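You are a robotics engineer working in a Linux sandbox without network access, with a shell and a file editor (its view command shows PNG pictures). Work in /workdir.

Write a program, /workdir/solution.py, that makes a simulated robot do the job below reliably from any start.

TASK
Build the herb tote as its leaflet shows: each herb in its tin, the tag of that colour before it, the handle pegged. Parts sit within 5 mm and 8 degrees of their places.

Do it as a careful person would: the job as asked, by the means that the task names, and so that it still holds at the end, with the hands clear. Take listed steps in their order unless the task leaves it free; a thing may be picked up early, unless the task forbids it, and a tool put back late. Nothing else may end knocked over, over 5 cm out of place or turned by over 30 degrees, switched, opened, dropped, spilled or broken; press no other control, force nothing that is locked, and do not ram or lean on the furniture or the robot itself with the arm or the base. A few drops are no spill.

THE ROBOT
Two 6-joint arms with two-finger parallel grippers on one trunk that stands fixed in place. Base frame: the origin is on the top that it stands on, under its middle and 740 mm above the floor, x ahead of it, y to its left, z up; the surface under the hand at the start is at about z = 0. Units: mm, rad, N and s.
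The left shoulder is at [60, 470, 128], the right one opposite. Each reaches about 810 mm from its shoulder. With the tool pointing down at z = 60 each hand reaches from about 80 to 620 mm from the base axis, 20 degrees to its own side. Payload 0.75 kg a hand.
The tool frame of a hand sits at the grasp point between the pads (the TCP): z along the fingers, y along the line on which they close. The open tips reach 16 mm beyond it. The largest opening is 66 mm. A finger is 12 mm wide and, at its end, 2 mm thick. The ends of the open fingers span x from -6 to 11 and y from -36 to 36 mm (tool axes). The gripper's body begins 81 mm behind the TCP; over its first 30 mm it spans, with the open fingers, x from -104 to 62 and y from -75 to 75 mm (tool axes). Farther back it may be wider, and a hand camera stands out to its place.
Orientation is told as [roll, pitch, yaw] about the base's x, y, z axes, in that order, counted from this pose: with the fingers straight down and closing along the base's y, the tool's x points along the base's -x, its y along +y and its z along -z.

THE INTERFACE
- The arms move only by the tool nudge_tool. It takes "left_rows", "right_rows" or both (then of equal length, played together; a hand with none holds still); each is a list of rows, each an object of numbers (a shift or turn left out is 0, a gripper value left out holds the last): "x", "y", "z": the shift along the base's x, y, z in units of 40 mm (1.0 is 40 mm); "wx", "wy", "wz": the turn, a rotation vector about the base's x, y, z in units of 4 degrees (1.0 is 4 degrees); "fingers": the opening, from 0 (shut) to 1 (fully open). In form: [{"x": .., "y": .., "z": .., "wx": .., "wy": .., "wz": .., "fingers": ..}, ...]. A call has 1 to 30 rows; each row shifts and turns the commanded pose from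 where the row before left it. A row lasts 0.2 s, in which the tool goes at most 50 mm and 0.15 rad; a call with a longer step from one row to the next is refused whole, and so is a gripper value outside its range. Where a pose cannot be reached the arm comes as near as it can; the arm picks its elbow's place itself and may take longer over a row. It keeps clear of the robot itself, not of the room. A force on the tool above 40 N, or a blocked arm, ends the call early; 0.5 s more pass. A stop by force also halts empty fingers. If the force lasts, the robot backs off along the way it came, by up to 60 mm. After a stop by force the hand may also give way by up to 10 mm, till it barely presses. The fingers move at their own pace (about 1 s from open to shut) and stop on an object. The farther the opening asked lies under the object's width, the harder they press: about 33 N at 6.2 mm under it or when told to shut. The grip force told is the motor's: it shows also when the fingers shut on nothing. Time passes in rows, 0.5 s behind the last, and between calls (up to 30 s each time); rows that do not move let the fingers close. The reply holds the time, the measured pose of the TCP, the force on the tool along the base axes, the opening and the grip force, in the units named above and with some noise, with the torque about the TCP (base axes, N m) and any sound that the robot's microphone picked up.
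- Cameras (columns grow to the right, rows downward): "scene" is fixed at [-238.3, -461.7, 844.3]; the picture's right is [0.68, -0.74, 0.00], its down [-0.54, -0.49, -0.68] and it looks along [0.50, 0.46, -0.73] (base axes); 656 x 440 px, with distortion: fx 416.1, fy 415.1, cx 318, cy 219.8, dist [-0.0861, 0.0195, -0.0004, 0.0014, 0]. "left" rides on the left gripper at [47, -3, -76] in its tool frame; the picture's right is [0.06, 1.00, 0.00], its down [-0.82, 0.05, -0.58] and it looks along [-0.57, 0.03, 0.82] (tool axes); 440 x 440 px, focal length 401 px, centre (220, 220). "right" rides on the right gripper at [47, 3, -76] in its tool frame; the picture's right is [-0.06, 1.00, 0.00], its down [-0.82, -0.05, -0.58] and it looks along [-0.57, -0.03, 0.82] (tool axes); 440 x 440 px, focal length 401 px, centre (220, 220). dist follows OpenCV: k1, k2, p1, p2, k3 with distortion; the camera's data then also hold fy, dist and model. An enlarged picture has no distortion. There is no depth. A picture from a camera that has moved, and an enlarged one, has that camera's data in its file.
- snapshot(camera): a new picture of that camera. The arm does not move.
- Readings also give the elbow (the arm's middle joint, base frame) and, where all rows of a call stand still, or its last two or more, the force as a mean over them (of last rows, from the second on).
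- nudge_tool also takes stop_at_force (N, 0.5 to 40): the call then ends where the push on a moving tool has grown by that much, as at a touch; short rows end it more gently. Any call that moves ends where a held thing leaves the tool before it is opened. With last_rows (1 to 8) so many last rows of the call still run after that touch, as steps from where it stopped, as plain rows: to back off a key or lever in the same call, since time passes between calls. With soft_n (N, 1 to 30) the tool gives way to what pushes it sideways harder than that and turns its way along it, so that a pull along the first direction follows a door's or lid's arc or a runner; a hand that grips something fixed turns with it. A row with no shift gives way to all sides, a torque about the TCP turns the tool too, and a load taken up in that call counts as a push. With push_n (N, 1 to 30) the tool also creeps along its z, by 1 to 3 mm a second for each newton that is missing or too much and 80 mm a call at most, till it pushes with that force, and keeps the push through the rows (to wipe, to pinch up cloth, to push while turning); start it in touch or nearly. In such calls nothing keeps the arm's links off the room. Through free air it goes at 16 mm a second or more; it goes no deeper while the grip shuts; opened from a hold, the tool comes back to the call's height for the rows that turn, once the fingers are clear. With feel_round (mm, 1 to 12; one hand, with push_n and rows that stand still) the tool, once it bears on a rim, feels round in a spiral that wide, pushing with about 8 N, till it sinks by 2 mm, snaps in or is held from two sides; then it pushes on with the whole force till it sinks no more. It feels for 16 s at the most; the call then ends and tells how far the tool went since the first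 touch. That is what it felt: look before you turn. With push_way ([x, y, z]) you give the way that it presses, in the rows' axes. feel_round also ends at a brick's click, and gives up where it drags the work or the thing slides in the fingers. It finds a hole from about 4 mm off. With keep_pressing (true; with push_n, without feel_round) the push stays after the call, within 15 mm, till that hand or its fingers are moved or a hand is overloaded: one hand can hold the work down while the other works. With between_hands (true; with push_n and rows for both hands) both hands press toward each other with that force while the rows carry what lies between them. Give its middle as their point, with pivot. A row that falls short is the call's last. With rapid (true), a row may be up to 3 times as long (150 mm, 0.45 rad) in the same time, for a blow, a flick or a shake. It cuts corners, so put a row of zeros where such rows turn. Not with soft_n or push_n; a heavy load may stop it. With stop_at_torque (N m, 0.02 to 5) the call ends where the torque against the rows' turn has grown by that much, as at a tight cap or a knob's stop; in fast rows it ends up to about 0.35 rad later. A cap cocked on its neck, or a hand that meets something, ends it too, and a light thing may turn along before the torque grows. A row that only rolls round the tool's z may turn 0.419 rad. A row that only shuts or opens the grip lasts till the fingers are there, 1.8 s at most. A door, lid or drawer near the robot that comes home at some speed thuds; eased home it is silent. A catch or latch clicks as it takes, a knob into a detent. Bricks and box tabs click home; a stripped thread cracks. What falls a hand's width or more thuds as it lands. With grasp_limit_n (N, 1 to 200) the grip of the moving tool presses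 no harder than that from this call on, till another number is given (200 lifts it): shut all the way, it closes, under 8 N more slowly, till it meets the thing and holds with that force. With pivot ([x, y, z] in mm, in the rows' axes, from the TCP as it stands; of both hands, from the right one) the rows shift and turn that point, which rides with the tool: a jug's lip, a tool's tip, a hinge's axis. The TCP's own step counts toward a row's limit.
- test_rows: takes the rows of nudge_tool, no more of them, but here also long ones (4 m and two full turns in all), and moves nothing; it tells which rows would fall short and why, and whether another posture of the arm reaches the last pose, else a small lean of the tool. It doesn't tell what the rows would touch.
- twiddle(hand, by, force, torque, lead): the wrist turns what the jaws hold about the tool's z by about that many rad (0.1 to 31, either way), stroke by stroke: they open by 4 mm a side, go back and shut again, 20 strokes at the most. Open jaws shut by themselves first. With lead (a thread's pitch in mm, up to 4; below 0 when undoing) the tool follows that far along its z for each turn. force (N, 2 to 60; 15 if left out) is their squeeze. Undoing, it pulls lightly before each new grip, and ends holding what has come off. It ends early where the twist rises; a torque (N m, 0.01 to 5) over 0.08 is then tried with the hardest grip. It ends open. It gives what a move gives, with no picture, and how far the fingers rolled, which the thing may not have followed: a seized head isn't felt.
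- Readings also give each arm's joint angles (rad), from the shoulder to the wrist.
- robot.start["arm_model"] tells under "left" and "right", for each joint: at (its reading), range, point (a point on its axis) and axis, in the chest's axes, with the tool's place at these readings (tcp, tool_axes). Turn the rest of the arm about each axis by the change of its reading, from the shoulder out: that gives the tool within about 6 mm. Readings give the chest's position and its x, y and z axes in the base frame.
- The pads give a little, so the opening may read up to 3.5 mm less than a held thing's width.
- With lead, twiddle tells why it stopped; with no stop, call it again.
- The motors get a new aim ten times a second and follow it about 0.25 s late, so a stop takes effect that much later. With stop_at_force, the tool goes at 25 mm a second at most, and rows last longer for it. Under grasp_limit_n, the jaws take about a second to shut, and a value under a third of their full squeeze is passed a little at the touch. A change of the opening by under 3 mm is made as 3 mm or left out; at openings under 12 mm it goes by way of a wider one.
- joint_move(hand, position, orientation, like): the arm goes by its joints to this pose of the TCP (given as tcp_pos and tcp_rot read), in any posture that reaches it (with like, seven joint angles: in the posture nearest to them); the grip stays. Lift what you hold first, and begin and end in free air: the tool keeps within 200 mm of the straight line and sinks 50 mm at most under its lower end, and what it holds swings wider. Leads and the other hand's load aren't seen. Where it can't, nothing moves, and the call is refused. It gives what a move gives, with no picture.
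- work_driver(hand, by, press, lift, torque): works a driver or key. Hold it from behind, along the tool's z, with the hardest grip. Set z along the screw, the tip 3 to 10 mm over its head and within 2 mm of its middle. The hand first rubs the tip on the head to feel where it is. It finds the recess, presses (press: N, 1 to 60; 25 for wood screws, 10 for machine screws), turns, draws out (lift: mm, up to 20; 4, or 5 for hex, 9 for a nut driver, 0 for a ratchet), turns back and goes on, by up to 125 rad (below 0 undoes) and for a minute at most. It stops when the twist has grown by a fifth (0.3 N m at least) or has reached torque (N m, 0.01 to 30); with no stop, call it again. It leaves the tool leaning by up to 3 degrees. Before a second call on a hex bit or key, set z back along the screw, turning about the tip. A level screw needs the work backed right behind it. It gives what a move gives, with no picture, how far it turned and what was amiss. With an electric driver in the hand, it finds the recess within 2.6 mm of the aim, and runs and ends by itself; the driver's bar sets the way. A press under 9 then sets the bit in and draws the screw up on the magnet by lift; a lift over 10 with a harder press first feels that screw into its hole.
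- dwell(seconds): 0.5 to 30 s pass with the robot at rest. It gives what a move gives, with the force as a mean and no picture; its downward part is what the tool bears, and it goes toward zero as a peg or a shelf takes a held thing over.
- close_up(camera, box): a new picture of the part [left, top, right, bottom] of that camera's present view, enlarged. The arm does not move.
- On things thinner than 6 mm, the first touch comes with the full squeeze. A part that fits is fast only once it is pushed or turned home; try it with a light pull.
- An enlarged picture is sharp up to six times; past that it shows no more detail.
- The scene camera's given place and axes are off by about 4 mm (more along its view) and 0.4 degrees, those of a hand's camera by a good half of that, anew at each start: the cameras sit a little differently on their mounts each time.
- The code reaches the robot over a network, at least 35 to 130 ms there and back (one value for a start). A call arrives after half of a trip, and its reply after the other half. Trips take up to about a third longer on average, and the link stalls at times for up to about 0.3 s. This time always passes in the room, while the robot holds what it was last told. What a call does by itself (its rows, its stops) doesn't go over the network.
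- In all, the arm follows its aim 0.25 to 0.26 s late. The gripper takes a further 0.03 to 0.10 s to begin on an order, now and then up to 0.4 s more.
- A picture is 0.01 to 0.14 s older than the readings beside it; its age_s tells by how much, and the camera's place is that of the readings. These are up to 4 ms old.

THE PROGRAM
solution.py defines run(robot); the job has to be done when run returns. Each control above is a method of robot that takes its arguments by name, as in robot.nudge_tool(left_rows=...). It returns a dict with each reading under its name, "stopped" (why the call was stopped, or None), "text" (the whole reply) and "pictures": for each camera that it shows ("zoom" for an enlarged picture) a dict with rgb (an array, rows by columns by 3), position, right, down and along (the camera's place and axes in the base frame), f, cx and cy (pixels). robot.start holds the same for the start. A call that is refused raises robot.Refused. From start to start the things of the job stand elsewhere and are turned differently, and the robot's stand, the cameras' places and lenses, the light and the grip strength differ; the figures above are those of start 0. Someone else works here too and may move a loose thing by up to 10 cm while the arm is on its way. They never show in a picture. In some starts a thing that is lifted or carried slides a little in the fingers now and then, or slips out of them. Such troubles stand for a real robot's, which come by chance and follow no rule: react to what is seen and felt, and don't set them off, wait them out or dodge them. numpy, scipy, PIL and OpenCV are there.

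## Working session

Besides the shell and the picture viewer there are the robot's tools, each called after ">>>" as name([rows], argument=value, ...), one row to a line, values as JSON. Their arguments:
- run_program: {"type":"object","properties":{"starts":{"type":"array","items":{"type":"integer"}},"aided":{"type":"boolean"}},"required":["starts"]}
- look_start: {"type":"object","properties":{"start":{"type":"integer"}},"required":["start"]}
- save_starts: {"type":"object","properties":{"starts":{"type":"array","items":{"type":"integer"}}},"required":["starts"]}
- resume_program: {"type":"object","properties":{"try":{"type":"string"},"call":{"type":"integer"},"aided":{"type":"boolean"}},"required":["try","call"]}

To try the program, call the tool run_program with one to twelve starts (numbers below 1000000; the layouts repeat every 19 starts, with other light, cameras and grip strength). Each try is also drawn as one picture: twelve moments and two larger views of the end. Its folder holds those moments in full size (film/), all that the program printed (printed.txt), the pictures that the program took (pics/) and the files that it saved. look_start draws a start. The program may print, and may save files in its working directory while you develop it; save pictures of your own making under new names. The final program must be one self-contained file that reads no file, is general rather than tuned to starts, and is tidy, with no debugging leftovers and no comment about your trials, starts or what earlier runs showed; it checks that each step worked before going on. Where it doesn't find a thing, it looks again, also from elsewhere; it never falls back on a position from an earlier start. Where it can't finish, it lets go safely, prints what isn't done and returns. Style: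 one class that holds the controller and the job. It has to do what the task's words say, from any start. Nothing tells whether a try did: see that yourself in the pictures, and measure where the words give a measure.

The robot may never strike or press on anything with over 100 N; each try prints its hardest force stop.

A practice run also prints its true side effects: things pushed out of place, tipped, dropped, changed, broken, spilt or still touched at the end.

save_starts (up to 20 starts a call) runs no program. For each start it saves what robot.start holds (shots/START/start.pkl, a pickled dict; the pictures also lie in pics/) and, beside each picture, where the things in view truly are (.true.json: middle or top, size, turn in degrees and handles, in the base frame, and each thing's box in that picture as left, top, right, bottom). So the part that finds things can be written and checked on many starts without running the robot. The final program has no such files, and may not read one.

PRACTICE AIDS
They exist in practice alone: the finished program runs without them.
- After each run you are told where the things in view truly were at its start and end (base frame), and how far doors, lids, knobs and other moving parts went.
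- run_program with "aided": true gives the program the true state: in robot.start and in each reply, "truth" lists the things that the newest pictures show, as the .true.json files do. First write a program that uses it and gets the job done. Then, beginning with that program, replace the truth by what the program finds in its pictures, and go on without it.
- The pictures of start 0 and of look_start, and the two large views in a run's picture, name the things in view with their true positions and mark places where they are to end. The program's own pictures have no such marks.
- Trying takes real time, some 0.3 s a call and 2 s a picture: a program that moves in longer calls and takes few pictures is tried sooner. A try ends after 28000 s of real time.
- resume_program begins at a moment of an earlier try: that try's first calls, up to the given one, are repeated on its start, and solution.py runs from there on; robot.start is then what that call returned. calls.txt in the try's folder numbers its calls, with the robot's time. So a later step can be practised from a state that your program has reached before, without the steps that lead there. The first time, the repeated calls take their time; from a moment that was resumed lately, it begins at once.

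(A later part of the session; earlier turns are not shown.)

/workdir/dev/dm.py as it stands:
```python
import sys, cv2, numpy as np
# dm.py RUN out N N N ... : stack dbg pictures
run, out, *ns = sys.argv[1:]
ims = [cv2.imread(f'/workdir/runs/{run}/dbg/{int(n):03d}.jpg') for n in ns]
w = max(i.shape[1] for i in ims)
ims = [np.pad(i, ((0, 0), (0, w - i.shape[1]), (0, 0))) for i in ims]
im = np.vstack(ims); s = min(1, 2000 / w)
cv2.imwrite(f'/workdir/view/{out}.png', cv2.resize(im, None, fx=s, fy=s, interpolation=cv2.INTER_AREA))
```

>>> run_program(starts=[57,58,59,60,61,63,66,68,70,73,74,75])

```text
start 57: the program ran to its end; ended at 3645 s after 1838 calls; force stops 0; side effects: none; picture: runs/032_start57/film.png
truly, at the start (base frame, mm): pine tote floor middle [254.0, 60.0, 18.0], turned -92.0 degrees; four-hole tin holder middle [219.0, 385.0, 8.0], turned -90.0 degrees; green end board middle [443.0, 459.0, 115.0], turned -83.0 degrees; pine slat middle [372.0, 6.0, 22.0], turned -92.0 degrees; pink herb tag middle [344.0, 569.0, 9.0], turned 72.0 degrees; green end board middle [451.0, 395.0, 115.0], turned -83.0 degrees; pine slat middle [412.0, 5.0, 22.0], turned -92.0 degrees; chive plug middle [402.0, -223.0, 74.0], turned -104.0 degrees; basil plug middle [281.0, -380.0, 63.0], turned 11.0 degrees; blue herb tin middle [370.0, -388.0, 40.0], turned -127.0 degrees; tote handle middle [452.0, 3.0, 26.0], turned -92.0 degrees; blue herb tag middle [273.0, 345.0, 15.0], turned 94.0 degrees; red wooden peg middle [554.0, 412.0, 20.0], turned 171.0 degrees; purple sage plug middle [321.0, -272.0, 66.0], turned -7.0 degrees; red wooden peg middle [55.0, 311.0, 20.0], turned -72.0 degrees; yellow herb tin middle [601.0, -251.0, 40.0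], turned -100.0 degrees
truly, at the end (base frame, mm): pine tote floor middle [254.0, 61.0, 18.0], turned -92.0 degrees; four-hole tin holder middle [253.0, 60.0, 22.0], turned -92.0 degrees; green end board middle [260.0, 212.0, 124.0], turned -92.0 degrees; pine slat middle [296.0, 59.0, 73.0], turned -92.0 degrees; pink herb tag middle [212.0, 92.0, 89.0], turned -92.0 degrees; green end board middle [248.0, -91.0, 124.0], turned -92.0 degrees; pine slat middle [212.0, 62.0, 73.0], turned 88.0 degrees; chive plug middle [254.0, 27.0, 92.0], turned 178.0 degrees; basil plug middle [257.0, 156.0, 81.0], turned -77.0 degrees; blue herb tin middle [258.0, 156.0, 54.0], turned 125.0 degrees; tote handle middle [255.0, 58.0, 207.0], turned -92.0 degrees; blue herb tag middle [214.0, 159.0, 89.0], turned -92.0 degrees; red wooden peg middle [260.0, 225.0, 212.0], turned 165.0 degrees; purple sage plug middle [254.0, 89.0, 84.0], turned -85.0 degrees; red wooden peg middle [249.0, -109.0, 212.0], turned 105.0 degrees; yellow herb tin middle [253.0, 27.0, 54.0], turned -12.0 degrees
left: [] 1838

start 58: the program ran to its end; ended at 4173 s after 2135 calls; force stops 0; side effects: none; picture: runs/032_start58/film.png
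truly, at the start (base frame, mm): pine tote floor middle [242.0, 52.0, 18.0], turned -86.0 degrees; four-hole tin holder middle [212.0, 418.0, 8.0], turned -92.0 degrees; green end board middle [426.0, 447.0, 115.0], turned -90.0 degrees; pine slat middle [367.0, 50.0, 22.0], turned -95.0 degrees; pink herb tag middle [398.0, 566.0, 9.0], turned -36.0 degrees; green end board middle [426.0, 382.0, 115.0], turned -90.0 degrees; pine slat middle [407.0, 46.0, 22.0], turned -95.0 degrees; chive plug middle [206.0, -302.0, 74.0], turned -89.0 degrees; basil plug middle [462.0, -206.0, 63.0], turned -97.0 degrees; blue herb tin middle [131.0, -106.0, 40.0], turned -167.0 degrees; tote handle middle [447.0, 42.0, 26.0], turned -95.0 degrees; blue herb tag middle [325.0, 536.0, 8.0], turned 172.0 degrees; red wooden peg middle [515.0, 363.0, 20.0], turned -132.0 degrees; purple sage plug middle [415.0, -302.0, 66.0], turned -106.0 degrees; red wooden peg middle [518.0, 323.0, 20.0], turned -107.0 degrees; yellow herb tin middle [206.0, -416.0, 40.0], turned 29.0 degrees
truly, at the end (base frame, mm): pine tote floor middle [241.0, 53.0, 18.0], turned -86.0 degrees; four-hole tin holder middle [240.0, 52.0, 22.0], turned -86.0 degrees; green end board middle [250.0, -98.0, 124.0], turned -86.0 degrees; pine slat middle [283.0, 56.0, 73.0], turned -86.0 degrees; pink herb tag middle [196.0, 81.0, 89.0], turned -86.0 degrees; green end board middle [231.0, 204.0, 124.0], turned -86.0 degrees; pine slat middle [199.0, 51.0, 73.0], turned 94.0 degrees; chive plug middle [242.0, 19.0, 92.0], turned 145.0 degrees; basil plug middle [236.0, 150.0, 81.0], turned 5.0 degrees; blue herb tin middle [235.0, 148.0, 54.0], turned -146.0 degrees; tote handle middle [241.0, 51.0, 207.0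], turned -87.0 degrees; blue herb tag middle [192.0, 146.0, 89.0], turned -86.0 degrees; red wooden peg middle [231.0, 218.0, 212.0], turned -129.0 degrees; purple sage plug middle [237.0, 82.0, 84.0], turned -160.0 degrees; red wooden peg middle [250.0, -115.0, 212.0], turned -102.0 degrees; yellow herb tin middle [243.0, 20.0, 54.0], turned -16.0 degrees
1355 yellow tag the fingers met something
1503 yellow tag the fingers met something
1862 handle it did not come to rest in its place
left: [] 2135

start 59: the program ran to its end; ended at 3705 s after 1814 calls; force stops 0; side effects: none; picture: runs/032_start59/film.png
truly, at the start (base frame, mm): pine tote floor middle [284.0, 0.0, 18.0], turned -90.0 degrees; four-hole tin holder middle [183.0, 273.0, 8.0], turned -180.0 degrees; green end board middle [469.0, 410.0, 115.0], turned -90.0 degrees; pine slat middle [397.0, -18.0, 22.0], turned -88.0 degrees; pink herb tag middle [583.0, 461.0, 9.0], turned -97.0 degrees; green end board middle [469.0, 345.0, 115.0], turned -90.0 degrees; pine slat middle [437.0, -17.0, 22.0], turned -88.0 degrees; chive plug middle [521.0, -257.0, 74.0], turned 26.0 degrees; basil plug middle [399.0, -301.0, 63.0], turned 112.0 degrees; blue herb tin middle [255.0, -416.0, 40.0], turned -52.0 degrees; tote handle middle [477.0, -16.0, 26.0], turned -88.0 degrees; blue herb tag middle [232.0, 388.0, 9.0], turned -51.0 degrees; red wooden peg middle [490.0, 203.0, 20.0], turned 35.0 degrees; purple sage plug middle [82.0, -110.0, 66.0], turned -125.0 degrees; red wooden peg middle [360.0, 142.0, 20.0], turned 36.0 degrees; yellow herb tin middle [137.0, 64.0, 40.0], turned 42.0 degrees
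truly, at the end (base frame, mm): pine tote floor middle [283.0, 3.0, 18.0], turned -90.0 degrees; four-hole tin holder middle [282.0, 2.0, 22.0], turned -90.0 degrees; green end board middle [283.0, 154.0, 124.0], turned -90.0 degrees; pine slat middle [326.0, 3.0, 73.0], turned -90.0 degrees; pink herb tag middle [241.0, 32.0, 89.0], turned -90.0 degrees; green end board middle [283.0, -149.0, 124.0], turned -90.0 degrees; pine slat middle [240.0, 2.0, 73.0], turned 90.0 degrees; chive plug middle [283.0, -31.0, 92.0], turned -57.0 degrees; basil plug middle [284.0, 98.0, 81.0], turned 168.0 degrees; blue herb tin middle [283.0, 98.0, 54.0], turned -153.0 degrees; tote handle middle [284.0, 0.0, 207.0], turned -90.0 degrees; blue herb tag middle [240.0, 96.0, 89.0], turned -90.0 degrees; red wooden peg middle [284.0, 167.0, 212.0], turned 36.0 degrees; purple sage plug middle [280.0, 32.0, 84.0], turned 145.0 degrees; red wooden peg middle [284.0, -167.0, 212.0], turned 111.0 degrees; yellow herb tin middle [283.0, -30.0, 54.0], turned 41.0 degrees
left: [] 1814

start 60: the program ran to its end; ended at 3420 s after 1767 calls; force stops 0; side effects: none; picture: runs/032_start60/film.png
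truly, at the start (base frame, mm): pine tote floor middle [233.0, 5.0, 18.0], turned 65.0 degrees; four-hole tin holder middle [248.0, 367.0, 8.0], turned 89.0 degrees; green end board middle [468.0, 403.0, 115.0], turned -92.0 degrees; pine slat middle [404.0, 4.0, 22.0], turned -92.0 degrees; pink herb tag middle [300.0, 200.0, 8.0], turned -175.0 degrees; green end board middle [466.0, 338.0, 115.0], turned -92.0 degrees; pine slat middle [444.0, 2.0, 22.0], turned -92.0 degrees; chive plug middle [538.0, -368.0, 74.0], turned 32.0 degrees; basil plug middle [192.0, -357.0, 63.0], turned 90.0 degrees; blue herb tin middle [385.0, -231.0, 40.0], turned 151.0 degrees; tote handle middle [484.0, 1.0, 26.0], turned -92.0 degrees; blue herb tag middle [165.0, 291.0, 9.0], turned -10.0 degrees; red wooden peg middle [679.0, 323.0, 20.0], turned -57.0 degrees; purple sage plug middle [520.0, -273.0, 66.0], turned -87.0 degrees; red wooden peg middle [668.0, 260.0, 20.0], turned 108.0 degrees; yellow herb tin middle [315.0, -496.0, 40.0], turned -106.0 degrees
truly, at the end (base frame, mm): pine tote floor middle [233.0, 5.0, 18.0], turned 65.0 degrees; four-hole tin holder middle [232.0, 5.0, 22.0], turned 65.0 degrees; green end board middle [297.0, 143.0, 124.0], turned -115.0 degrees; pine slat middle [272.0, -13.0, 73.0], turned -115.0 degrees; pink herb tag middle [208.0, 52.0, 89.0], turned -115.0 degrees; green end board middle [170.0, -133.0, 124.0], turned -115.0 degrees; pine slat middle [195.0, 23.0, 73.0], turned -115.0 degrees; chive plug middle [219.0, -24.0, 92.0], turned -129.0 degrees; basil plug middle [271.0, 92.0, 81.0], turned -100.0 degrees; blue herb tin middle [272.0, 93.0, 54.0], turned -130.0 degrees; tote handle middle [234.0, 5.0, 207.0],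 turned -115.0 degrees; blue herb tag middle [234.0, 109.0, 89.0], turned -115.0 degrees; red wooden peg middle [163.0, -146.0, 212.0], turned -118.0 degrees; purple sage plug middle [244.0, 34.0, 84.0], turned 37.0 degrees; red wooden peg middle [305.0, 156.0, 212.0], turned 53.0 degrees; yellow herb tin middle [218.0, -23.0, 54.0], turned 50.0 degrees
left: [] 1767

start 61: the program ran to its end; ended at 4289 s after 2190 calls; force stops 1, the hardest at 40 N; side effects: none; picture: runs/032_start61/film.png
truly, at the start (base frame, mm): pine tote floor middle [275.0, 57.0, 18.0], turned -84.0 degrees; four-hole tin holder middle [277.0, 425.0, 8.0], turned -90.0 degrees; green end board middle [459.0, 488.0, 115.0], turned -92.0 degrees; pine slat middle [395.0, 86.0, 22.0], turned -98.0 degrees; pink herb tag middle [288.0, 380.0, 15.0], turned -136.0 degrees; green end board middle [457.0, 423.0, 115.0], turned -92.0 degrees; pine slat middle [435.0, 81.0, 22.0], turned -98.0 degrees; chive plug middle [452.0, -319.0, 74.0], turned -93.0 degrees; basil plug middle [379.0, -396.0, 63.0], turned 125.0 degrees; blue herb tin middle [121.0, 27.0, 40.0], turned -95.0 degrees; tote handle middle [472.0, 21.0, 26.0], turned 87.0 degrees; blue herb tag middle [605.0, 435.0, 9.0], turned -121.0 degrees; purple sage plug middle [335.0, -161.0, 66.0], turned -176.0 degrees; red wooden peg middle [193.0, 282.0, 20.0], turned 23.0 degrees; yellow herb tin middle [86.0, -152.0, 40.0], turned -25.0 degrees; pink herb tin middle [282.0, -425.0, 40.0], turned -86.0 degrees
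truly, at the end (base frame, mm): pine tote floor middle [275.0, 57.0, 18.0], turned -84.0 degrees; four-hole tin holder middle [275.0, 56.0, 22.0], turned -84.0 degrees; green end board middle [291.0, -94.0, 124.0], turned 96.0 degrees; pine slat middle [317.0, 61.0, 73.0], turned -84.0 degrees; pink herb tag middle [230.0, 87.0, 89.0], turned -84.0 degrees; green end board middle [259.0, 208.0, 124.0], turned -84.0 degrees; pine slat middle [234.0, 53.0, 73.0], turned -84.0 degrees; chive plug middle [276.0, 22.0, 92.0], turned -169.0 degrees; basil plug middle [268.0, 152.0, 81.0], turned -132.0 degrees; blue herb tin middle [266.0, 152.0, 54.0], turned 168.0 degrees; tote handle middle [276.0, 56.0, 207.0], turned 96.0 degrees; blue herb tag middle [224.0, 149.0, 89.0], turned -84.0 degrees; purple sage plug middle [272.0, 85.0, 84.0], turned 27.0 degrees; red wooden peg middle [293.0, -110.0, 212.0], turned -99.0 degrees; yellow herb tin middle [277.0, 24.0, 54.0], turned 102.0 degrees; pink herb tin middle [272.0, 87.0, 54.0], turned 57.0 degrees
861 sage it sat badly in the fingers
937 sage it was lost from sight
left: [] 2190

start 63: the program ran to its end; ended at 4199 s after 2116 calls; force stops 2, the hardest at 54 N; side effects: ht end0 is still touched; picture: runs/032_start63/film.png
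truly, at the start (base frame, mm): pine tote floor middle [292.0, 5.0, 18.0], turned -90.0 degrees; four-hole tin holder middle [269.0, 335.0, 8.0], turned -90.0 degrees; green end board middle [513.0, 410.0, 115.0], turned -94.0 degrees; pine slat middle [390.0, 2.0, 22.0], turned -89.0 degrees; pink herb tag middle [208.0, 331.0, 10.0], turned -37.0 degrees; green end board middle [508.0, 345.0, 115.0], turned -94.0 degrees; pine slat middle [430.0, 2.0, 22.0], turned -89.0 degrees; chive plug middle [404.0, -223.0, 74.0], turned 82.0 degrees; basil plug middle [328.0, -375.0, 63.0], turned -102.0 degrees; blue herb tin middle [475.0, -307.0, 40.0], turned 153.0 degrees; tote handle middle [470.0, 3.0, 26.0], turned -89.0 degrees; blue herb tag middle [203.0, 408.0, 9.0], turned -8.0 degrees; red wooden peg middle [463.0, 464.0, 20.0], turned 169.0 degrees; purple sage plug middle [151.0, -73.0, 66.0], turned 89.0 degrees; red wooden peg middle [199.0, 17.0, 20.0], turned 70.0 degrees; yellow herb tin middle [212.0, -281.0, 40.0], turned -63.0 degrees
truly, at the end (base frame, mm): pine tote floor middle [40.0, -120.0, 18.0], turned -14.0 degrees; four-hole tin holder middle [41.0, -121.0, 22.0], turned -14.0 degrees; green end board middle [180.0, -156.0, 124.0], turned -14.0 degrees; pine slat middle [47.0, -85.0, 79.0], turned 168.0 degrees; pink herb tag middle [-5.0, -161.0, 97.0], turned -12.0 degrees; green end board middle [-90.0, -94.0, 110.0], turned -9.0 degrees; pine slat middle [26.0, -167.0, 80.0], turned -12.0 degrees; chive plug middle [70.0, -128.0, 92.0], turned 78.0 degrees; basil plug middle [-48.0, -97.0, 82.0], turned 66.0 degrees; blue herb tin middle [-50.0, -97.0, 55.0], turned 177.0 degrees; tote handle middle [58.0, -89.0, 131.0], turned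 2.0 degrees; blue herb tag middle [-66.0, -148.0, 100.0], turned -12.0 degrees; red wooden peg middle [463.0, 464.0, 20.0], turned 169.0 degrees; purple sage plug middle [8.0, -114.0, 84.0], turned 165.0 degrees; yellow herb tin middle [71.0, -128.0, 54.0], turned 147.0 degrees; pink herb tin middle [9.0, -113.0, 54.0], turned -151.0 degrees
1163 slat 2 it did not come to rest in its place
1359 blue tag it did not come to rest in its place
1865 handle it was lost from sight
1873 handle its place was lost from sight
1877 handle no free way was found
1983 handle it was not found
gave up 2116

start 66: the program ran to its end; ended at 4135 s after 2067 calls; force stops 0; side effects: none; picture: runs/032_start66/film.png
truly, at the start (base frame, mm): pine tote floor middle [263.0, 178.0, 18.0], turned -90.0 degrees; four-hole tin holder middle [269.0, 535.0, 8.0], turned -90.0 degrees; green end board middle [472.0, 637.0, 115.0], turned -93.0 degrees; pine slat middle [404.0, 195.0, 22.0], turned -87.0 degrees; pink herb tag middle [168.0, 563.0, 9.0], turned 71.0 degrees; green end board middle [468.0, 572.0, 115.0], turned -93.0 degrees; pine slat middle [444.0, 197.0, 22.0], turned -87.0 degrees; chive plug middle [583.0, -67.0, 74.0], turned -82.0 degrees; basil plug middle [115.0, -277.0, 63.0], turned 38.0 degrees; blue herb tin middle [287.0, -132.0, 40.0], turned -115.0 degrees; tote handle middle [520.0, 154.0, 9.0], turned -89.0 degrees; blue herb tag middle [596.0, 630.0, 9.0], turned -63.0 degrees; red wooden peg middle [110.0, 350.0, 20.0], turned 19.0 degrees; purple sage plug middle [522.0, -181.0, 66.0], turned -31.0 degrees; red wooden peg middle [334.0, 693.0, 20.0], turned -176.0 degrees; yellow herb tin middle [408.0, -215.0, 40.0],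 turned -43.0 degrees
truly, at the end (base frame, mm): pine tote floor middle [263.0, 178.0, 18.0], turned -90.0 degrees; four-hole tin holder middle [262.0, 179.0, 22.0], turned -91.0 degrees; green end board middle [262.0, 27.0, 124.0], turned -90.0 degrees; pine slat middle [306.0, 178.0, 73.0], turned -90.0 degrees; pink herb tag middle [168.0, 563.0, 9.0], turned 71.0 degrees; green end board middle [264.0, 330.0, 124.0], turned -90.0 degrees; pine slat middle [221.0, 178.0, 73.0], turned -90.0 degrees; chive plug middle [262.0, 146.0, 92.0], turned 57.0 degrees; basil plug middle [264.0, 276.0, 81.0], turned 105.0 degrees; blue herb tin middle [264.0, 275.0, 54.0], turned -14.0 degrees; tote handle middle [520.0, 154.0, 9.0], turned -89.0 degrees; blue herb tag middle [222.0, 276.0, 89.0], turned -90.0 degrees; red wooden peg middle [110.0, 350.0, 20.0], turned 19.0 degrees; purple sage plug middle [261.0, 210.0, 84.0], turned 22.0 degrees; red wooden peg middle [334.0, 693.0, 20.0], turned -176.0 degrees; yellow herb tin middle [262.0, 146.0, 54.0], turned 16.0 degrees
1367 pink tag it was not found
1441 pink tag it was not found
1601 white tag its place was lost from sight
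1615 white tag its place was lost from sight
1731 pink tag it was not found
1806 pink tag it was not found
gave up 2067

start 68: the program ran to its end; ended at 3715 s after 1970 calls; force stops 0; side effects: none; picture: runs/032_start68/film.png
truly, at the start (base frame, mm): pine tote floor middle [293.0, 48.0, 18.0], turned -91.0 degrees; four-hole tin holder middle [281.0, 404.0, 8.0], turned -92.0 degrees; green end board middle [496.0, 448.0, 115.0], turned -90.0 degrees; pine slat middle [397.0, 73.0, 22.0], turned -90.0 degrees; pink herb tag middle [201.0, 259.0, 9.0], turned -171.0 degrees; green end board middle [497.0, 383.0, 115.0], turned -90.0 degrees; pine slat middle [437.0, 73.0, 22.0], turned -90.0 degrees; chive plug middle [233.0, -334.0, 74.0], turned -95.0 degrees; basil plug middle [366.0, -401.0, 63.0], turned 71.0 degrees; blue herb tin middle [461.0, -263.0, 40.0], turned 177.0 degrees; tote handle middle [477.0, 72.0, 26.0], turned -90.0 degrees; blue herb tag middle [348.0, 556.0, 9.0], turned 72.0 degrees; red wooden peg middle [429.0, 519.0, 20.0], turned 131.0 degrees; purple sage plug middle [337.0, -269.0, 66.0], turned -135.0 degrees; yellow herb tin middle [192.0, -51.0, 40.0], turned 75.0 degrees; pink herb tin middle [563.0, -359.0, 40.0], turned -64.0 degrees
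truly, at the end (base frame, mm): pine tote floor middle [293.0, 48.0, 18.0], turned -91.0 degrees; four-hole tin holder middle [293.0, 48.0, 22.0], turned -91.0 degrees; green end board middle [291.0, -103.0, 124.0], turned -91.0 degrees; pine slat middle [336.0, 47.0, 73.0], turned -91.0 degrees; pink herb tag middle [252.0, 82.0, 89.0], turned -91.0 degrees; green end board middle [296.0, 198.0, 124.0], turned -91.0 degrees; pine slat middle [251.0, 48.0, 73.0], turned 89.0 degrees; chive plug middle [295.0, 17.0, 92.0], turned 126.0 degrees; basil plug middle [295.0, 145.0, 81.0], turned -9.0 degrees; blue herb tin middle [296.0, 144.0, 54.0], turned 147.0 degrees; tote handle middle [294.0, 48.0, 207.0], turned -91.0 degrees; blue herb tag middle [253.0, 143.0, 89.0], turned -91.0 degrees; red wooden peg middle [290.0, -120.0, 212.0], turned 141.0 degrees; purple sage plug middle [291.0, 79.0, 84.0], turned 145.0 degrees; yellow herb tin middle [294.0, 16.0, 54.0], turned 75.0 degrees; pink herb tin middle [293.0, 79.0, 54.0], turned 55.0 degrees
left: [] 1970

start 70: the program ran to its end; ended at 4766 s after 2544 calls; force stops 0; side effects: none; picture: runs/032_start70/film.png
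truly, at the start (base frame, mm): pine tote floor middle [190.0, -6.0, 18.0], turned 89.0 degrees; four-hole tin holder middle [268.0, 328.0, 8.0], turned -89.0 degrees; green end board middle [494.0, 433.0, 115.0], turned -86.0 degrees; pine slat middle [402.0, 21.0, 22.0], turned -90.0 degrees; pink herb tag middle [166.0, 359.0, 9.0], turned 86.0 degrees; green end board middle [498.0, 368.0, 115.0], turned -86.0 degrees; pine slat middle [442.0, 21.0, 22.0], turned -90.0 degrees; chive plug middle [474.0, -441.0, 74.0], turned -74.0 degrees; basil plug middle [324.0, -489.0, 63.0], turned 52.0 degrees; blue herb tin middle [444.0, -256.0, 40.0], turned 89.0 degrees; tote handle middle [482.0, 21.0, 26.0], turned -90.0 degrees; blue herb tag middle [343.0, 518.0, 9.0], turned -51.0 degrees; red wooden peg middle [341.0, 94.0, 20.0], turned 7.0 degrees; purple sage plug middle [321.0, 14.0, 66.0], turned -127.0 degrees; red wooden peg middle [412.0, 496.0, 20.0], turned -163.0 degrees; yellow herb tin middle [522.0, -345.0, 40.0], turned 178.0 degrees
truly, at the end (base frame, mm): pine tote floor middle [190.0, -6.0, 18.0], turned 89.0 degrees; four-hole tin holder middle [189.0, -7.0, 22.0], turned 89.0 degrees; green end board middle [188.0, -158.0, 124.0], turned -91.0 degrees; pine slat middle [233.0, -7.0, 73.0], turned -91.0 degrees; pink herb tag middle [148.0, 27.0, 89.0], turned -91.0 degrees; green end board middle [193.0, 145.0, 124.0], turned -91.0 degrees; pine slat middle [148.0, -5.0, 73.0], turned -91.0 degrees; chive plug middle [190.0, -40.0, 92.0], turned -107.0 degrees; basil plug middle [189.0, 89.0, 81.0], turned -48.0 degrees; blue herb tin middle [190.0, 89.0, 54.0], turned -23.0 degrees; tote handle middle [191.0, -6.0, 207.0], turned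 -91.0 degrees; blue herb tag middle [150.0, 111.0, 89.0], turned -91.0 degrees; red wooden peg middle [187.0, -172.0, 212.0], turned 16.0 degrees; purple sage plug middle [188.0, 24.0, 84.0], turned -87.0 degrees; yellow herb tin middle [189.0, -39.0, 54.0], turned -168.0 degrees; pink herb tin middle [189.0, 24.0, 54.0], turned -29.0 degrees
1312 pink tag it did not come to rest in its place
1504 white tag the fingers met something
1809 white tag it would not go in
2449 blue tag the fingers missed it
2474 blue tag the fingers missed it
2499 blue tag the fingers missed it
gave up 2544

start 73: the program ran to its end; ended at 4011 s after 2136 calls; force stops 0; side effects: none; picture: runs/032_start73/film.png
truly, at the start (base frame, mm): pine tote floor middle [284.0, 200.0, 18.0], turned -90.0 degrees; four-hole tin holder middle [205.0, 558.0, 8.0], turned 102.0 degrees; green end board middle [469.0, 610.0, 115.0], turned -90.0 degrees; pine slat middle [399.0, 200.0, 22.0], turned -90.0 degrees; pink herb tag middle [285.0, 421.0, 9.0], turned 23.0 degrees; green end board middle [469.0, 545.0, 115.0], turned -90.0 degrees; pine slat middle [439.0, 200.0, 22.0], turned -90.0 degrees; chive plug middle [435.0, -237.0, 74.0], turned -166.0 degrees; basil plug middle [542.0, -270.0, 63.0], turned 135.0 degrees; blue herb tin middle [262.0, -38.0, 40.0], turned -149.0 degrees; tote handle middle [479.0, 200.0, 26.0], turned -90.0 degrees; blue herb tag middle [199.0, 231.0, 9.0], turned -128.0 degrees; red wooden peg middle [571.0, 420.0, 20.0], turned 121.0 degrees; purple sage plug middle [150.0, 180.0, 66.0], turned 173.0 degrees; red wooden peg middle [623.0, 401.0, 20.0], turned -74.0 degrees; yellow herb tin middle [511.0, -161.0, 40.0], turned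 98.0 degrees
truly, at the end (base frame, mm): pine tote floor middle [284.0, 201.0, 18.0], turned -90.0 degrees; four-hole tin holder middle [283.0, 202.0, 22.0], turned 90.0 degrees; green end board middle [284.0, 352.0, 124.0], turned -90.0 degrees; pine slat middle [326.0, 200.0, 73.0], turned -90.0 degrees; pink herb tag middle [242.0, 235.0, 89.0], turned -90.0 degrees; green end board middle [284.0, 49.0, 124.0], turned -90.0 degrees; pine slat middle [242.0, 201.0, 73.0], turned 90.0 degrees; chive plug middle [285.0, 169.0, 92.0], turned -96.0 degrees; basil plug middle [282.0, 297.0, 81.0], turned 90.0 degrees; blue herb tin middle [282.0, 297.0, 54.0], turned -103.0 degrees; tote handle middle [285.0, 200.0, 207.0], turned -90.0 degrees; blue herb tag middle [241.0, 296.0, 89.0], turned -90.0 degrees; red wooden peg middle [285.0, 367.0, 212.0], turned 121.0 degrees; purple sage plug middle [281.0, 234.0, 84.0], turned -143.0 degrees; red wooden peg middle [285.0, 34.0, 212.0], turned -88.0 degrees; yellow herb tin middle [284.0, 169.0, 54.0], turned 172.0 degrees
953 slat 1 it did not come to rest in its place
left: [] 2136

start 74: the program ran to its end; ended at 4255 s after 2114 calls; force stops 0; side effects: none; picture: runs/032_start74/film.png
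truly, at the start (base frame, mm): pine tote floor middle [297.0, 15.0, 18.0], turned -93.0 degrees; four-hole tin holder middle [272.0, 338.0, 8.0], turned -88.0 degrees; green end board middle [469.0, 410.0, 115.0], turned -90.0 degrees; pine slat middle [404.0, -9.0, 22.0], turned -90.0 degrees; pink herb tag middle [585.0, 348.0, 9.0], turned -30.0 degrees; green end board middle [469.0, 345.0, 115.0], turned -90.0 degrees; pine slat middle [444.0, -9.0, 22.0], turned -90.0 degrees; chive plug middle [120.0, -218.0, 74.0], turned 29.0 degrees; basil plug middle [301.0, -416.0, 63.0], turned -115.0 degrees; blue herb tin middle [380.0, -382.0, 40.0], turned 5.0 degrees; tote handle middle [484.0, -8.0, 26.0], turned -90.0 degrees; blue herb tag middle [165.0, 158.0, 9.0], turned 73.0 degrees; red wooden peg middle [437.0, 205.0, 20.0], turned -117.0 degrees; purple sage plug middle [278.0, -217.0, 66.0], turned -141.0 degrees; red wooden peg middle [354.0, 501.0, 20.0], turned -25.0 degrees; yellow herb tin middle [137.0, -315.0, 40.0], turned 39.0 degrees
truly, at the end (base frame, mm): pine tote floor middle [298.0, 15.0, 18.0], turned -93.0 degrees; four-hole tin holder middle [297.0, 14.0, 22.0], turned -93.0 degrees; green end board middle [290.0, -136.0, 124.0], turned -93.0 degrees; pine slat middle [341.0, 12.0, 73.0], turned -93.0 degrees; pink herb tag middle [258.0, 46.0, 89.0], turned -93.0 degrees; green end board middle [307.0, 166.0, 124.0], turned -93.0 degrees; pine slat middle [256.0, 17.0, 73.0], turned -93.0 degrees; chive plug middle [295.0, -17.0, 92.0], turned -117.0 degrees; basil plug middle [302.0, 108.0, 81.0], turned 29.0 degrees; blue herb tin middle [302.0, 110.0, 54.0], turned -87.0 degrees; tote handle middle [298.0, 15.0, 207.0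], turned -94.0 degrees; blue herb tag middle [262.0, 113.0, 89.0], turned -93.0 degrees; red wooden peg middle [309.0, 182.0, 212.0], turned -120.0 degrees; purple sage plug middle [299.0, 46.0, 84.0], turned -122.0 degrees; red wooden peg middle [288.0, -152.0, 212.0], turned -38.0 degrees; yellow herb tin middle [294.0, -17.0, 54.0], turned -82.0 degrees
left: [] 2114

start 75: the program ran to its end; ended at 3866 s after 2060 calls; force stops 0; side effects: none; picture: runs/032_start75/film.png
truly, at the start (base frame, mm): pine tote floor middle [196.0, 10.0, 18.0], turned -82.0 degrees; four-hole tin holder middle [243.0, 370.0, 8.0], turned -80.0 degrees; green end board middle [469.0, 410.0, 115.0], turned -90.0 degrees; pine slat middle [395.0, -17.0, 22.0], turned -88.0 degrees; pink herb tag middle [315.0, 435.0, 8.0], turned -57.0 degrees; green end board middle [469.0, 345.0, 115.0], turned -90.0 degrees; pine slat middle [435.0, -16.0, 22.0], turned -88.0 degrees; chive plug middle [503.0, -317.0, 74.0], turned 81.0 degrees; basil plug middle [406.0, -505.0, 63.0], turned -133.0 degrees; blue herb tin middle [323.0, -361.0, 40.0], turned 127.0 degrees; tote handle middle [475.0, -15.0, 26.0], turned -88.0 degrees; blue herb tag middle [439.0, 508.0, 9.0], turned -8.0 degrees; red wooden peg middle [344.0, 101.0, 20.0], turned 31.0 degrees; purple sage plug middle [407.0, -290.0, 66.0], turned 77.0 degrees; red wooden peg middle [561.0, 258.0, 20.0], turned 87.0 degrees; yellow herb tin middle [251.0, -233.0, 40.0], turned -10.0 degrees
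truly, at the end (base frame, mm): pine tote floor middle [197.0, 10.0, 18.0], turned -82.0 degrees; four-hole tin holder middle [196.0, 9.0, 22.0], turned -82.0 degrees; green end board middle [174.0, 160.0, 124.0], turned -82.0 degrees; pine slat middle [239.0, 17.0, 73.0], turned -81.0 degrees; pink herb tag middle [149.0, 37.0, 89.0], turned -81.0 degrees; green end board middle [219.0, -139.0, 124.0], turned -82.0 degrees; pine slat middle [155.0, 4.0, 73.0], turned 99.0 degrees; chive plug middle [199.0, -24.0, 92.0], turned 123.0 degrees; basil plug middle [182.0, 103.0, 81.0], turned 33.0 degrees; blue herb tin middle [183.0, 103.0, 54.0], turned -119.0 degrees; tote handle middle [197.0, 11.0, 207.0], turned -82.0 degrees; blue herb tag middle [140.0, 98.0, 89.0], turned -81.0 degrees; red wooden peg middle [220.0, -154.0, 212.0], turned 25.0 degrees; purple sage plug middle [192.0, 40.0, 84.0], turned 129.0 degrees; red wooden peg middle [173.0, 176.0, 212.0], turned 95.0 degrees; yellow herb tin middle [200.0, -22.0, 54.0], turned 153.0 degrees
221 holder it has moved
left: [] 2060
```

```bash
cd /workdir; grep -n "TROUBLE\|!!\|LOST\|BUG\|CHECKP" runs/032_start63/log.txt | cut -c1-260
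```

```text
25: 130   43  CHECKPOINT stock 130
90: 262   51  CHECKPOINT holder 262
125: 336   55  CHECKPOINT board 1 336
160: 404   59  CHECKPOINT board 2 404
193: 455   62  CHECKPOINT blue tin 455
226: 514   66  CHECKPOINT pink tin 514
259: 574   70  CHECKPOINT yellow tin 574
292: 638   74  CHECKPOINT white tin 638
328: 696   78  CHECKPOINT basil 696
364: 758   81  CHECKPOINT sage 758
400: 820   85  CHECKPOINT chives 820
439: 891   89  CHECKPOINT parsley 891
493:1017  118  CHECKPOINT slat 1 1017
554:1163  135  TROUBLE slat 2 it did not come to rest in its place
592:1249  146  CHECKPOINT slat 2 1249
644:1359  152  TROUBLE blue tag it did not come to rest in its place
683:1456  158  CHECKPOINT pink tag 1456
723:1552  167  CHECKPOINT yellow tag 1552
775:1657  173  CHECKPOINT white tag 1657
814:1734  177  CHECKPOINT blue tag 1734
879:1865  188  TROUBLE handle it was lost from sight
884:1873  191  TROUBLE handle its place was lost from sight
887:1876  195   !! nudge_tool stopped in row 29 (right hand): the force on the tool passed its limit at 50 N (the readings are from after the stop); the commanded pose is now the measured one stopped in row 29 (right hand): the force on the tool passed its lim
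889:1877  195   !! nudge_tool stopped in row 5 (right hand): the force on the tool passed its limit at 54 N (the readings are from after the stop); the commanded pose is now the measured one stopped in row 5 (right hand): the force on the tool passed its limit
891:1877  195  TROUBLE handle no free way was found
900:1983  223  TROUBLE handle it was not found
905:2079  247  TROUBLE handle it was not found
916:2116  260  TROUBLE handle it has moved
```

View /workdir/runs/032_start63/film.png

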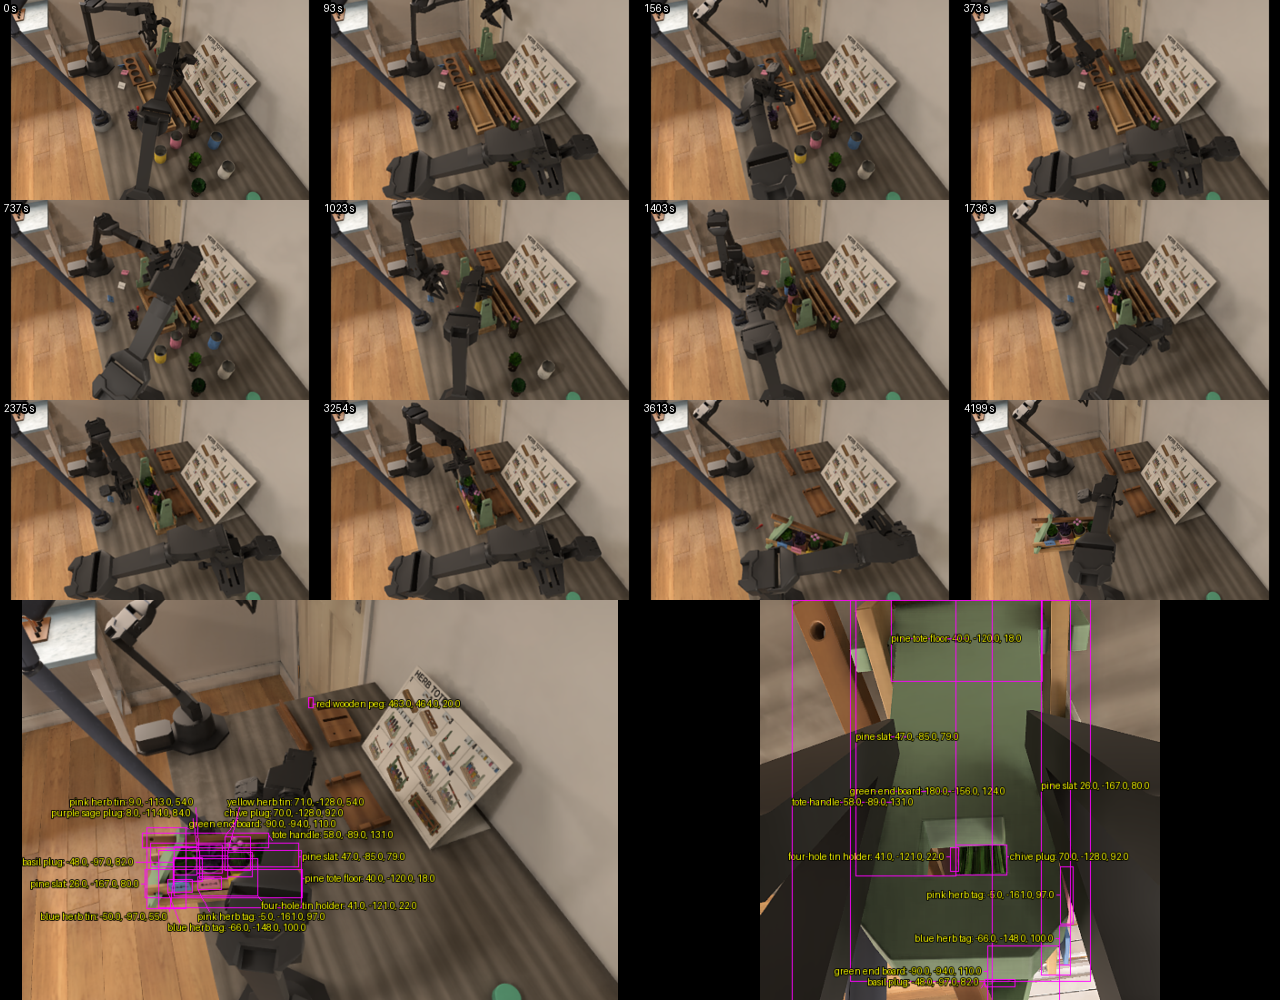

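```bash
cd /workdir; sed -n 815,892p runs/032_start63/log.txt | cut -c1-290
```

```text
1734  177  > locate handle
1740  178   fit#183 slrl [handle s0.70 n706 d[ 0.1 -0.7  0.4 -0.2 -0.   0.1]]
1740  178  misfit handle = 253.57 0.02
1740  179  plan handle give 0 (0.9, ['right w18 k0.0 at[0. 0. 0.] z[-0.6  0.  -0.8]'])
1740  179  > pick handle right 
1741  179   fingers right 34.0 -> 33.8 0.1
1745  179   settle right = 1.37
1746  179   fit#184 r [handle s0.86 n112 d[-0.4  1.5  0.5  0.2  0.   0.1]]
1748  179   settle right = 0.86
1749  179   fit#185 r [handle s0.86 n112 d[ 0.   0.4 -0.1  0.1  0.   0. ]]
1753  179   settle right = 0.82
1757  179   advance short 0.4 err [-1.6 -0.2  0.4 -0.1  0.1  0. ] F [-6.5 -4.5  1. ] w 33.8
1759  179   settle right = 0.72
1760  179   fingers right 0.0 -> 17.1 33.0
1761  179  > put handle right
1766  180    fit#186 srl [handle s0.64 n298 d[ 1.4 -2.6 -0.5 -0.1 -0.2 -0. ]] [board 1 s0.67 n154 d[-0.3 -0.3 -0.2 -0.2 -0.3 -0.2]] [board 2 s0.60 n17 d[-0.8 -1.  -0.1  0.5 -0.1 -0. ]] [floor s0.75 n80 d[-0.8  0.6 -0.5  0.  -0.  -0.1]]
1766  180   line_up handle = 2.96
1766  180   > thread handle right  0.40
1767  181    settle right = 0.78
1773  181     fit#187 slrl [handle s0.67 n352 d[-0.1  0.7  1.7  0.3 -0.2 -0.1]] [board 1 s0.63 n363 d[ 0.5  0.2 -0.1 -0.1 -0.1 -0.5]] [board 2 s0.58 n12 d[-0.7  0.2 -0.3 -0.1 -0.1  0. ]] [floor s0.64 n109 d[-0.4  0.2 -0.7 -0.   0.  -0.1]]
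1773  182    line_up handle = 1.27
1774  182    settle right = 0.53
1776  182    settle right = 0.52
1777  182    settle right = 0.52
1781  182    settle right = 1.21
1785  182    settle right = 1.39
1788  182    settle right = 0.47
1789  182    settle right = 0.53
1790  182    advance short 1.2 err [ 0.1 -1.1  0.7 -0.  -0.2 -0. ] F [-3.9 -4.1 -1.7] w 17.1
1793  182     fit#188 slr [handle s0.62 n210 d[-0.8  1.9 -1.5  1.  -0.1  0. ]] [board 1 s0.71 n243 d[ 0.4  2.4  1.1 -1.1 -0.1 -0.1]] [board 2 s0.00 n0 d[0. 0. 0. 0. 0. 0.]] [floor s0.76 n27 d[-0.4  0.2 -0.3 -0.   0.   0.1]]
1793  182    line_up handle = 2.79
1796  182    settle right = 1.01
1797  182    advance short 1.0 err [ 0.  -0.9  1.1  0.   0.1  0. ] F [ 0.3 -0.4  1.1] w 17.1
1800  182     fit#189 slr [handle s0.69 n195 d[ 0.  -0.5  0.   0.7 -0.2  0.1]] [board 1 s0.70 n238 d[-0.1  1.2  0.5 -0.6 -0.1  0. ]] [board 2 s0.00 n0 d[0. 0. 0. 0. 0. 0.]] [floor s0.78 n41 d[-0.2  0.6 -0.1 -0.   0.   0.1]]
1800  183    line_up handle = 2.22
1801  183    settle right = 0.48
1802  183    advance short 2.1 err [ 0.3 -2.1  0.3  0.   0.1  0.1] F [-4.1 -6.5 -3.4] w 17.1
1805  183     fit#190 slr [handle s0.68 n177 d[-0.   0.3  0.3  0.5 -0.1 -0.2]] [board 1 s0.68 n211 d[ 0.3  0.1 -0.1 -0.   0.1  0. ]] [board 2 s0.00 n0 d[0. 0. 0. 0. 0. 0.]] [floor s0.77 n47 d[-0.2  0.7 -0.1 -0.   0.   0.1]]
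1805  183    line_up handle = 1.30
1806  183    settle right = 0.61
1807  183    advance short 1.3 err [-0.3 -1.2  0.5  0.  -0.2 -0.2] F [-4.8 -6.7 -2.1] w 17.1
1810  184     fit#191 slr [handle s0.70 n202 d[ 0.2 -0.3  0.3  0.3  0.2 -0.1]] [board 1 s0.68 n184 d[ 0.1 -0.1 -0.1 -0.   0.2 -0.1]] [board 2 s0.00 n0 d[0. 0. 0. 0. 0. 0.]] [floor s0.77 n32 d[-0.3  0.7 -0.2 -0.   0.   0.1]]
1810  184    line_up handle = 1.53
1811  184    settle right = 0.67
1812  184    advance short 0.6 err [ 0.2 -0.6  0.7  0.  -0.1  0. ] F [-2.6 -5.5 -1.1] w 17.1
1815  184     fit#192 slr [handle s0.67 n195 d[ 0.2 -0.   0.4  0.   0.4 -0. ]] [board 1 s0.67 n152 d[-0.1 -0.2 -0.1  0.1  0.1 -0. ]] [board 2 s0.00 n0 d[0. 0. 0. 0. 0. 0.]] [floor s0.80 n19 d[-0.   0.7 -0.  -0.   0.   0. ]]
1815  184    line_up handle = 1.54
1815  184   < thread True
1815  184   > thread handle right  0.40
1818  184    settle right = 0.90
1826  185     fit#193 slrll [handle s0.65 n761 d[ 0.2  0.2 -0.9  0.2 -0.1  0.2]] [board 1 s0.65 n479 d[-0.1 -0.4 -0.4  0.6  0.2  0.2]] [board 2 s0.68 n255 d[ 0.5  0.7 -0.  -0.1  0.2  0. ]] [floor s0.65 n700 d[ 0.5  1.8 -0.5  0.1  0.2 -0. ]]
1826  186    line_up handle = 3.05
1827  186    settle right = 0.95
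1835  187     fit#194 slrll [handle s0.65 n705 d[ 0.  -1.2  0.5 -0.2 -0.5 -0.2]] [board 1 s0.69 n489 d[-0.   0.  -0.4  0.5  0.1  0.4]] [board 2 s0.69 n396 d[-0.1  0.4  0.4  0.3 -0.1 -0.1]] [floor s0.69 n1172 d[-0.7 -0.3 -0.4 -0.   0.2 -0.1]]
1835  188    line_up handle = 0.91
1839  188    settle right = 0.51
1840  188    settle right = 0.57
1844  188    settle right = 0.89
1848  188    settle right = 0.68
1852  188    settle right = 1.32
1856  188    settle right = 0.42
1857  188    settle right = 1.16
1857  188    advance short 0.7 err [ 0.3  0.7  1.   0.2 -0.2  0.1] F [4.9 7.9 0.9] w 17.1
1859  188     fit#195 sl [handle s0.69 n34 d[-0.3  0.8 -0.3 -0.4  0.   0.1]] [board 1 s0.00 n0 d[0. 0. 0. 0. 0. 0.]] [board 2 s0.67 n105 d[-0.1 -0.4  0.5  0.2 -0.  -0.1]] [floor s0.67 n31 d[ 0.4 -0.5  0.1 -0.   0.  -0. ]]
1865  188  TROUBLE handle it was lost from sight
1865  189  plan handle give 0 (5.2, ['right w18 k0 at[-1. -1.  0.] z[-0.6 -0.  -0.8]'])
1865  189  > put handle right
1873  189    fit#196 srl [handle s0.47 n281 d[ 0.1 -0.2  0.1 -0.4  0.   0.1]] [board 1 s0.15 n147 d[ 0.6 -2.9 -0.6  1.4  0.2  0. ]] [board 2 s0.00 n0 d[0. 0. 0. 0. 0. 0.]] [floor s0.00 n0 d[0. 0. 0. 0. 0. 0.]]
1873  191    fit#197 srl [handle s0.53 n274 d[ 0.   0.1  0.2 -0.1  0.  -0.1]] [board 1 s0.16 n151 d[-0.2  0.2 -0.1 -0.1 -0.1  0. ]] [board 2 s0.00 n0 d[0. 0. 0. 0. 0. 0.]] [floor s0.00 n0 d[0. 0. 0. 0. 0. 0.]]
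1873  191  TROUBLE handle its place was lost from sight
1873  195  plan handle give 0 (18.1, ['right w18 k0 at[-2. -1. -1.] z[-0.6 -0.  -0.8]'])
1873  195  > set_down handle 
1876  195   !! nudge_tool stopped in row 29 (right hand): the force on the tool passed its limit at 50 N (the readings are from after the stop); the commanded pose is now the measured one stopped in row 29 (right hand): the force on the tool passed its limit at 50 N (the readings are from 
1876  195   travel failed right [0.56, 0.3, 1.9, 0.4, 1.51, -2.61] clear [17.6 19.9]
1877  195   !! nudge_tool stopped in row 5 (right hand): the force on the tool passed its limit at 54 N (the readings are from after the stop); the commanded pose is now the measured one stopped in row 5 (right hand): the force on the tool passed its limit at 54 N (the readings are from af
1877  195   travel failed right [0.56, 0.3, 1.9, 0.4, 1.51, -2.61] clear [21.9 19.9]
1877  195  TROUBLE handle no free way was found
1878  195  advance short 400.3 err [  1.1  -0.2 400.3   0.1  -0.1  -0.2] F [ 1.6  0.3 13.1] w 12.8
```

```bash
cd /workdir; python3 dev/dm.py 032_start63 a 194 195 196; sed -n 1857,1875p runs/032_start63/calls.txt | cut -c1-200
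```

```text
1857 3524.3 s nudge_tool
1858 3524.3 s close_up
1859 3524.4 s close_up
1860 3527.7 s nudge_tool
1861 3533.0 s nudge_tool
1862 3537.8 s nudge_tool
1863 3542.2 s nudge_tool
1864 3543.9 s nudge_tool
1865 3546.5 s nudge_tool
1866 3553.6 s nudge_tool
1867 3555.1 s nudge_tool
1868 3556.1 s nudge_tool
1869 3556.1 s close_up
1870 3556.2 s close_up
1871 3563.0 s nudge_tool
1872 3564.4 s nudge_tool
1873 3564.4 s close_up
1874 3576.6 s nudge_tool
1875 3578.1 s nudge_tool
```

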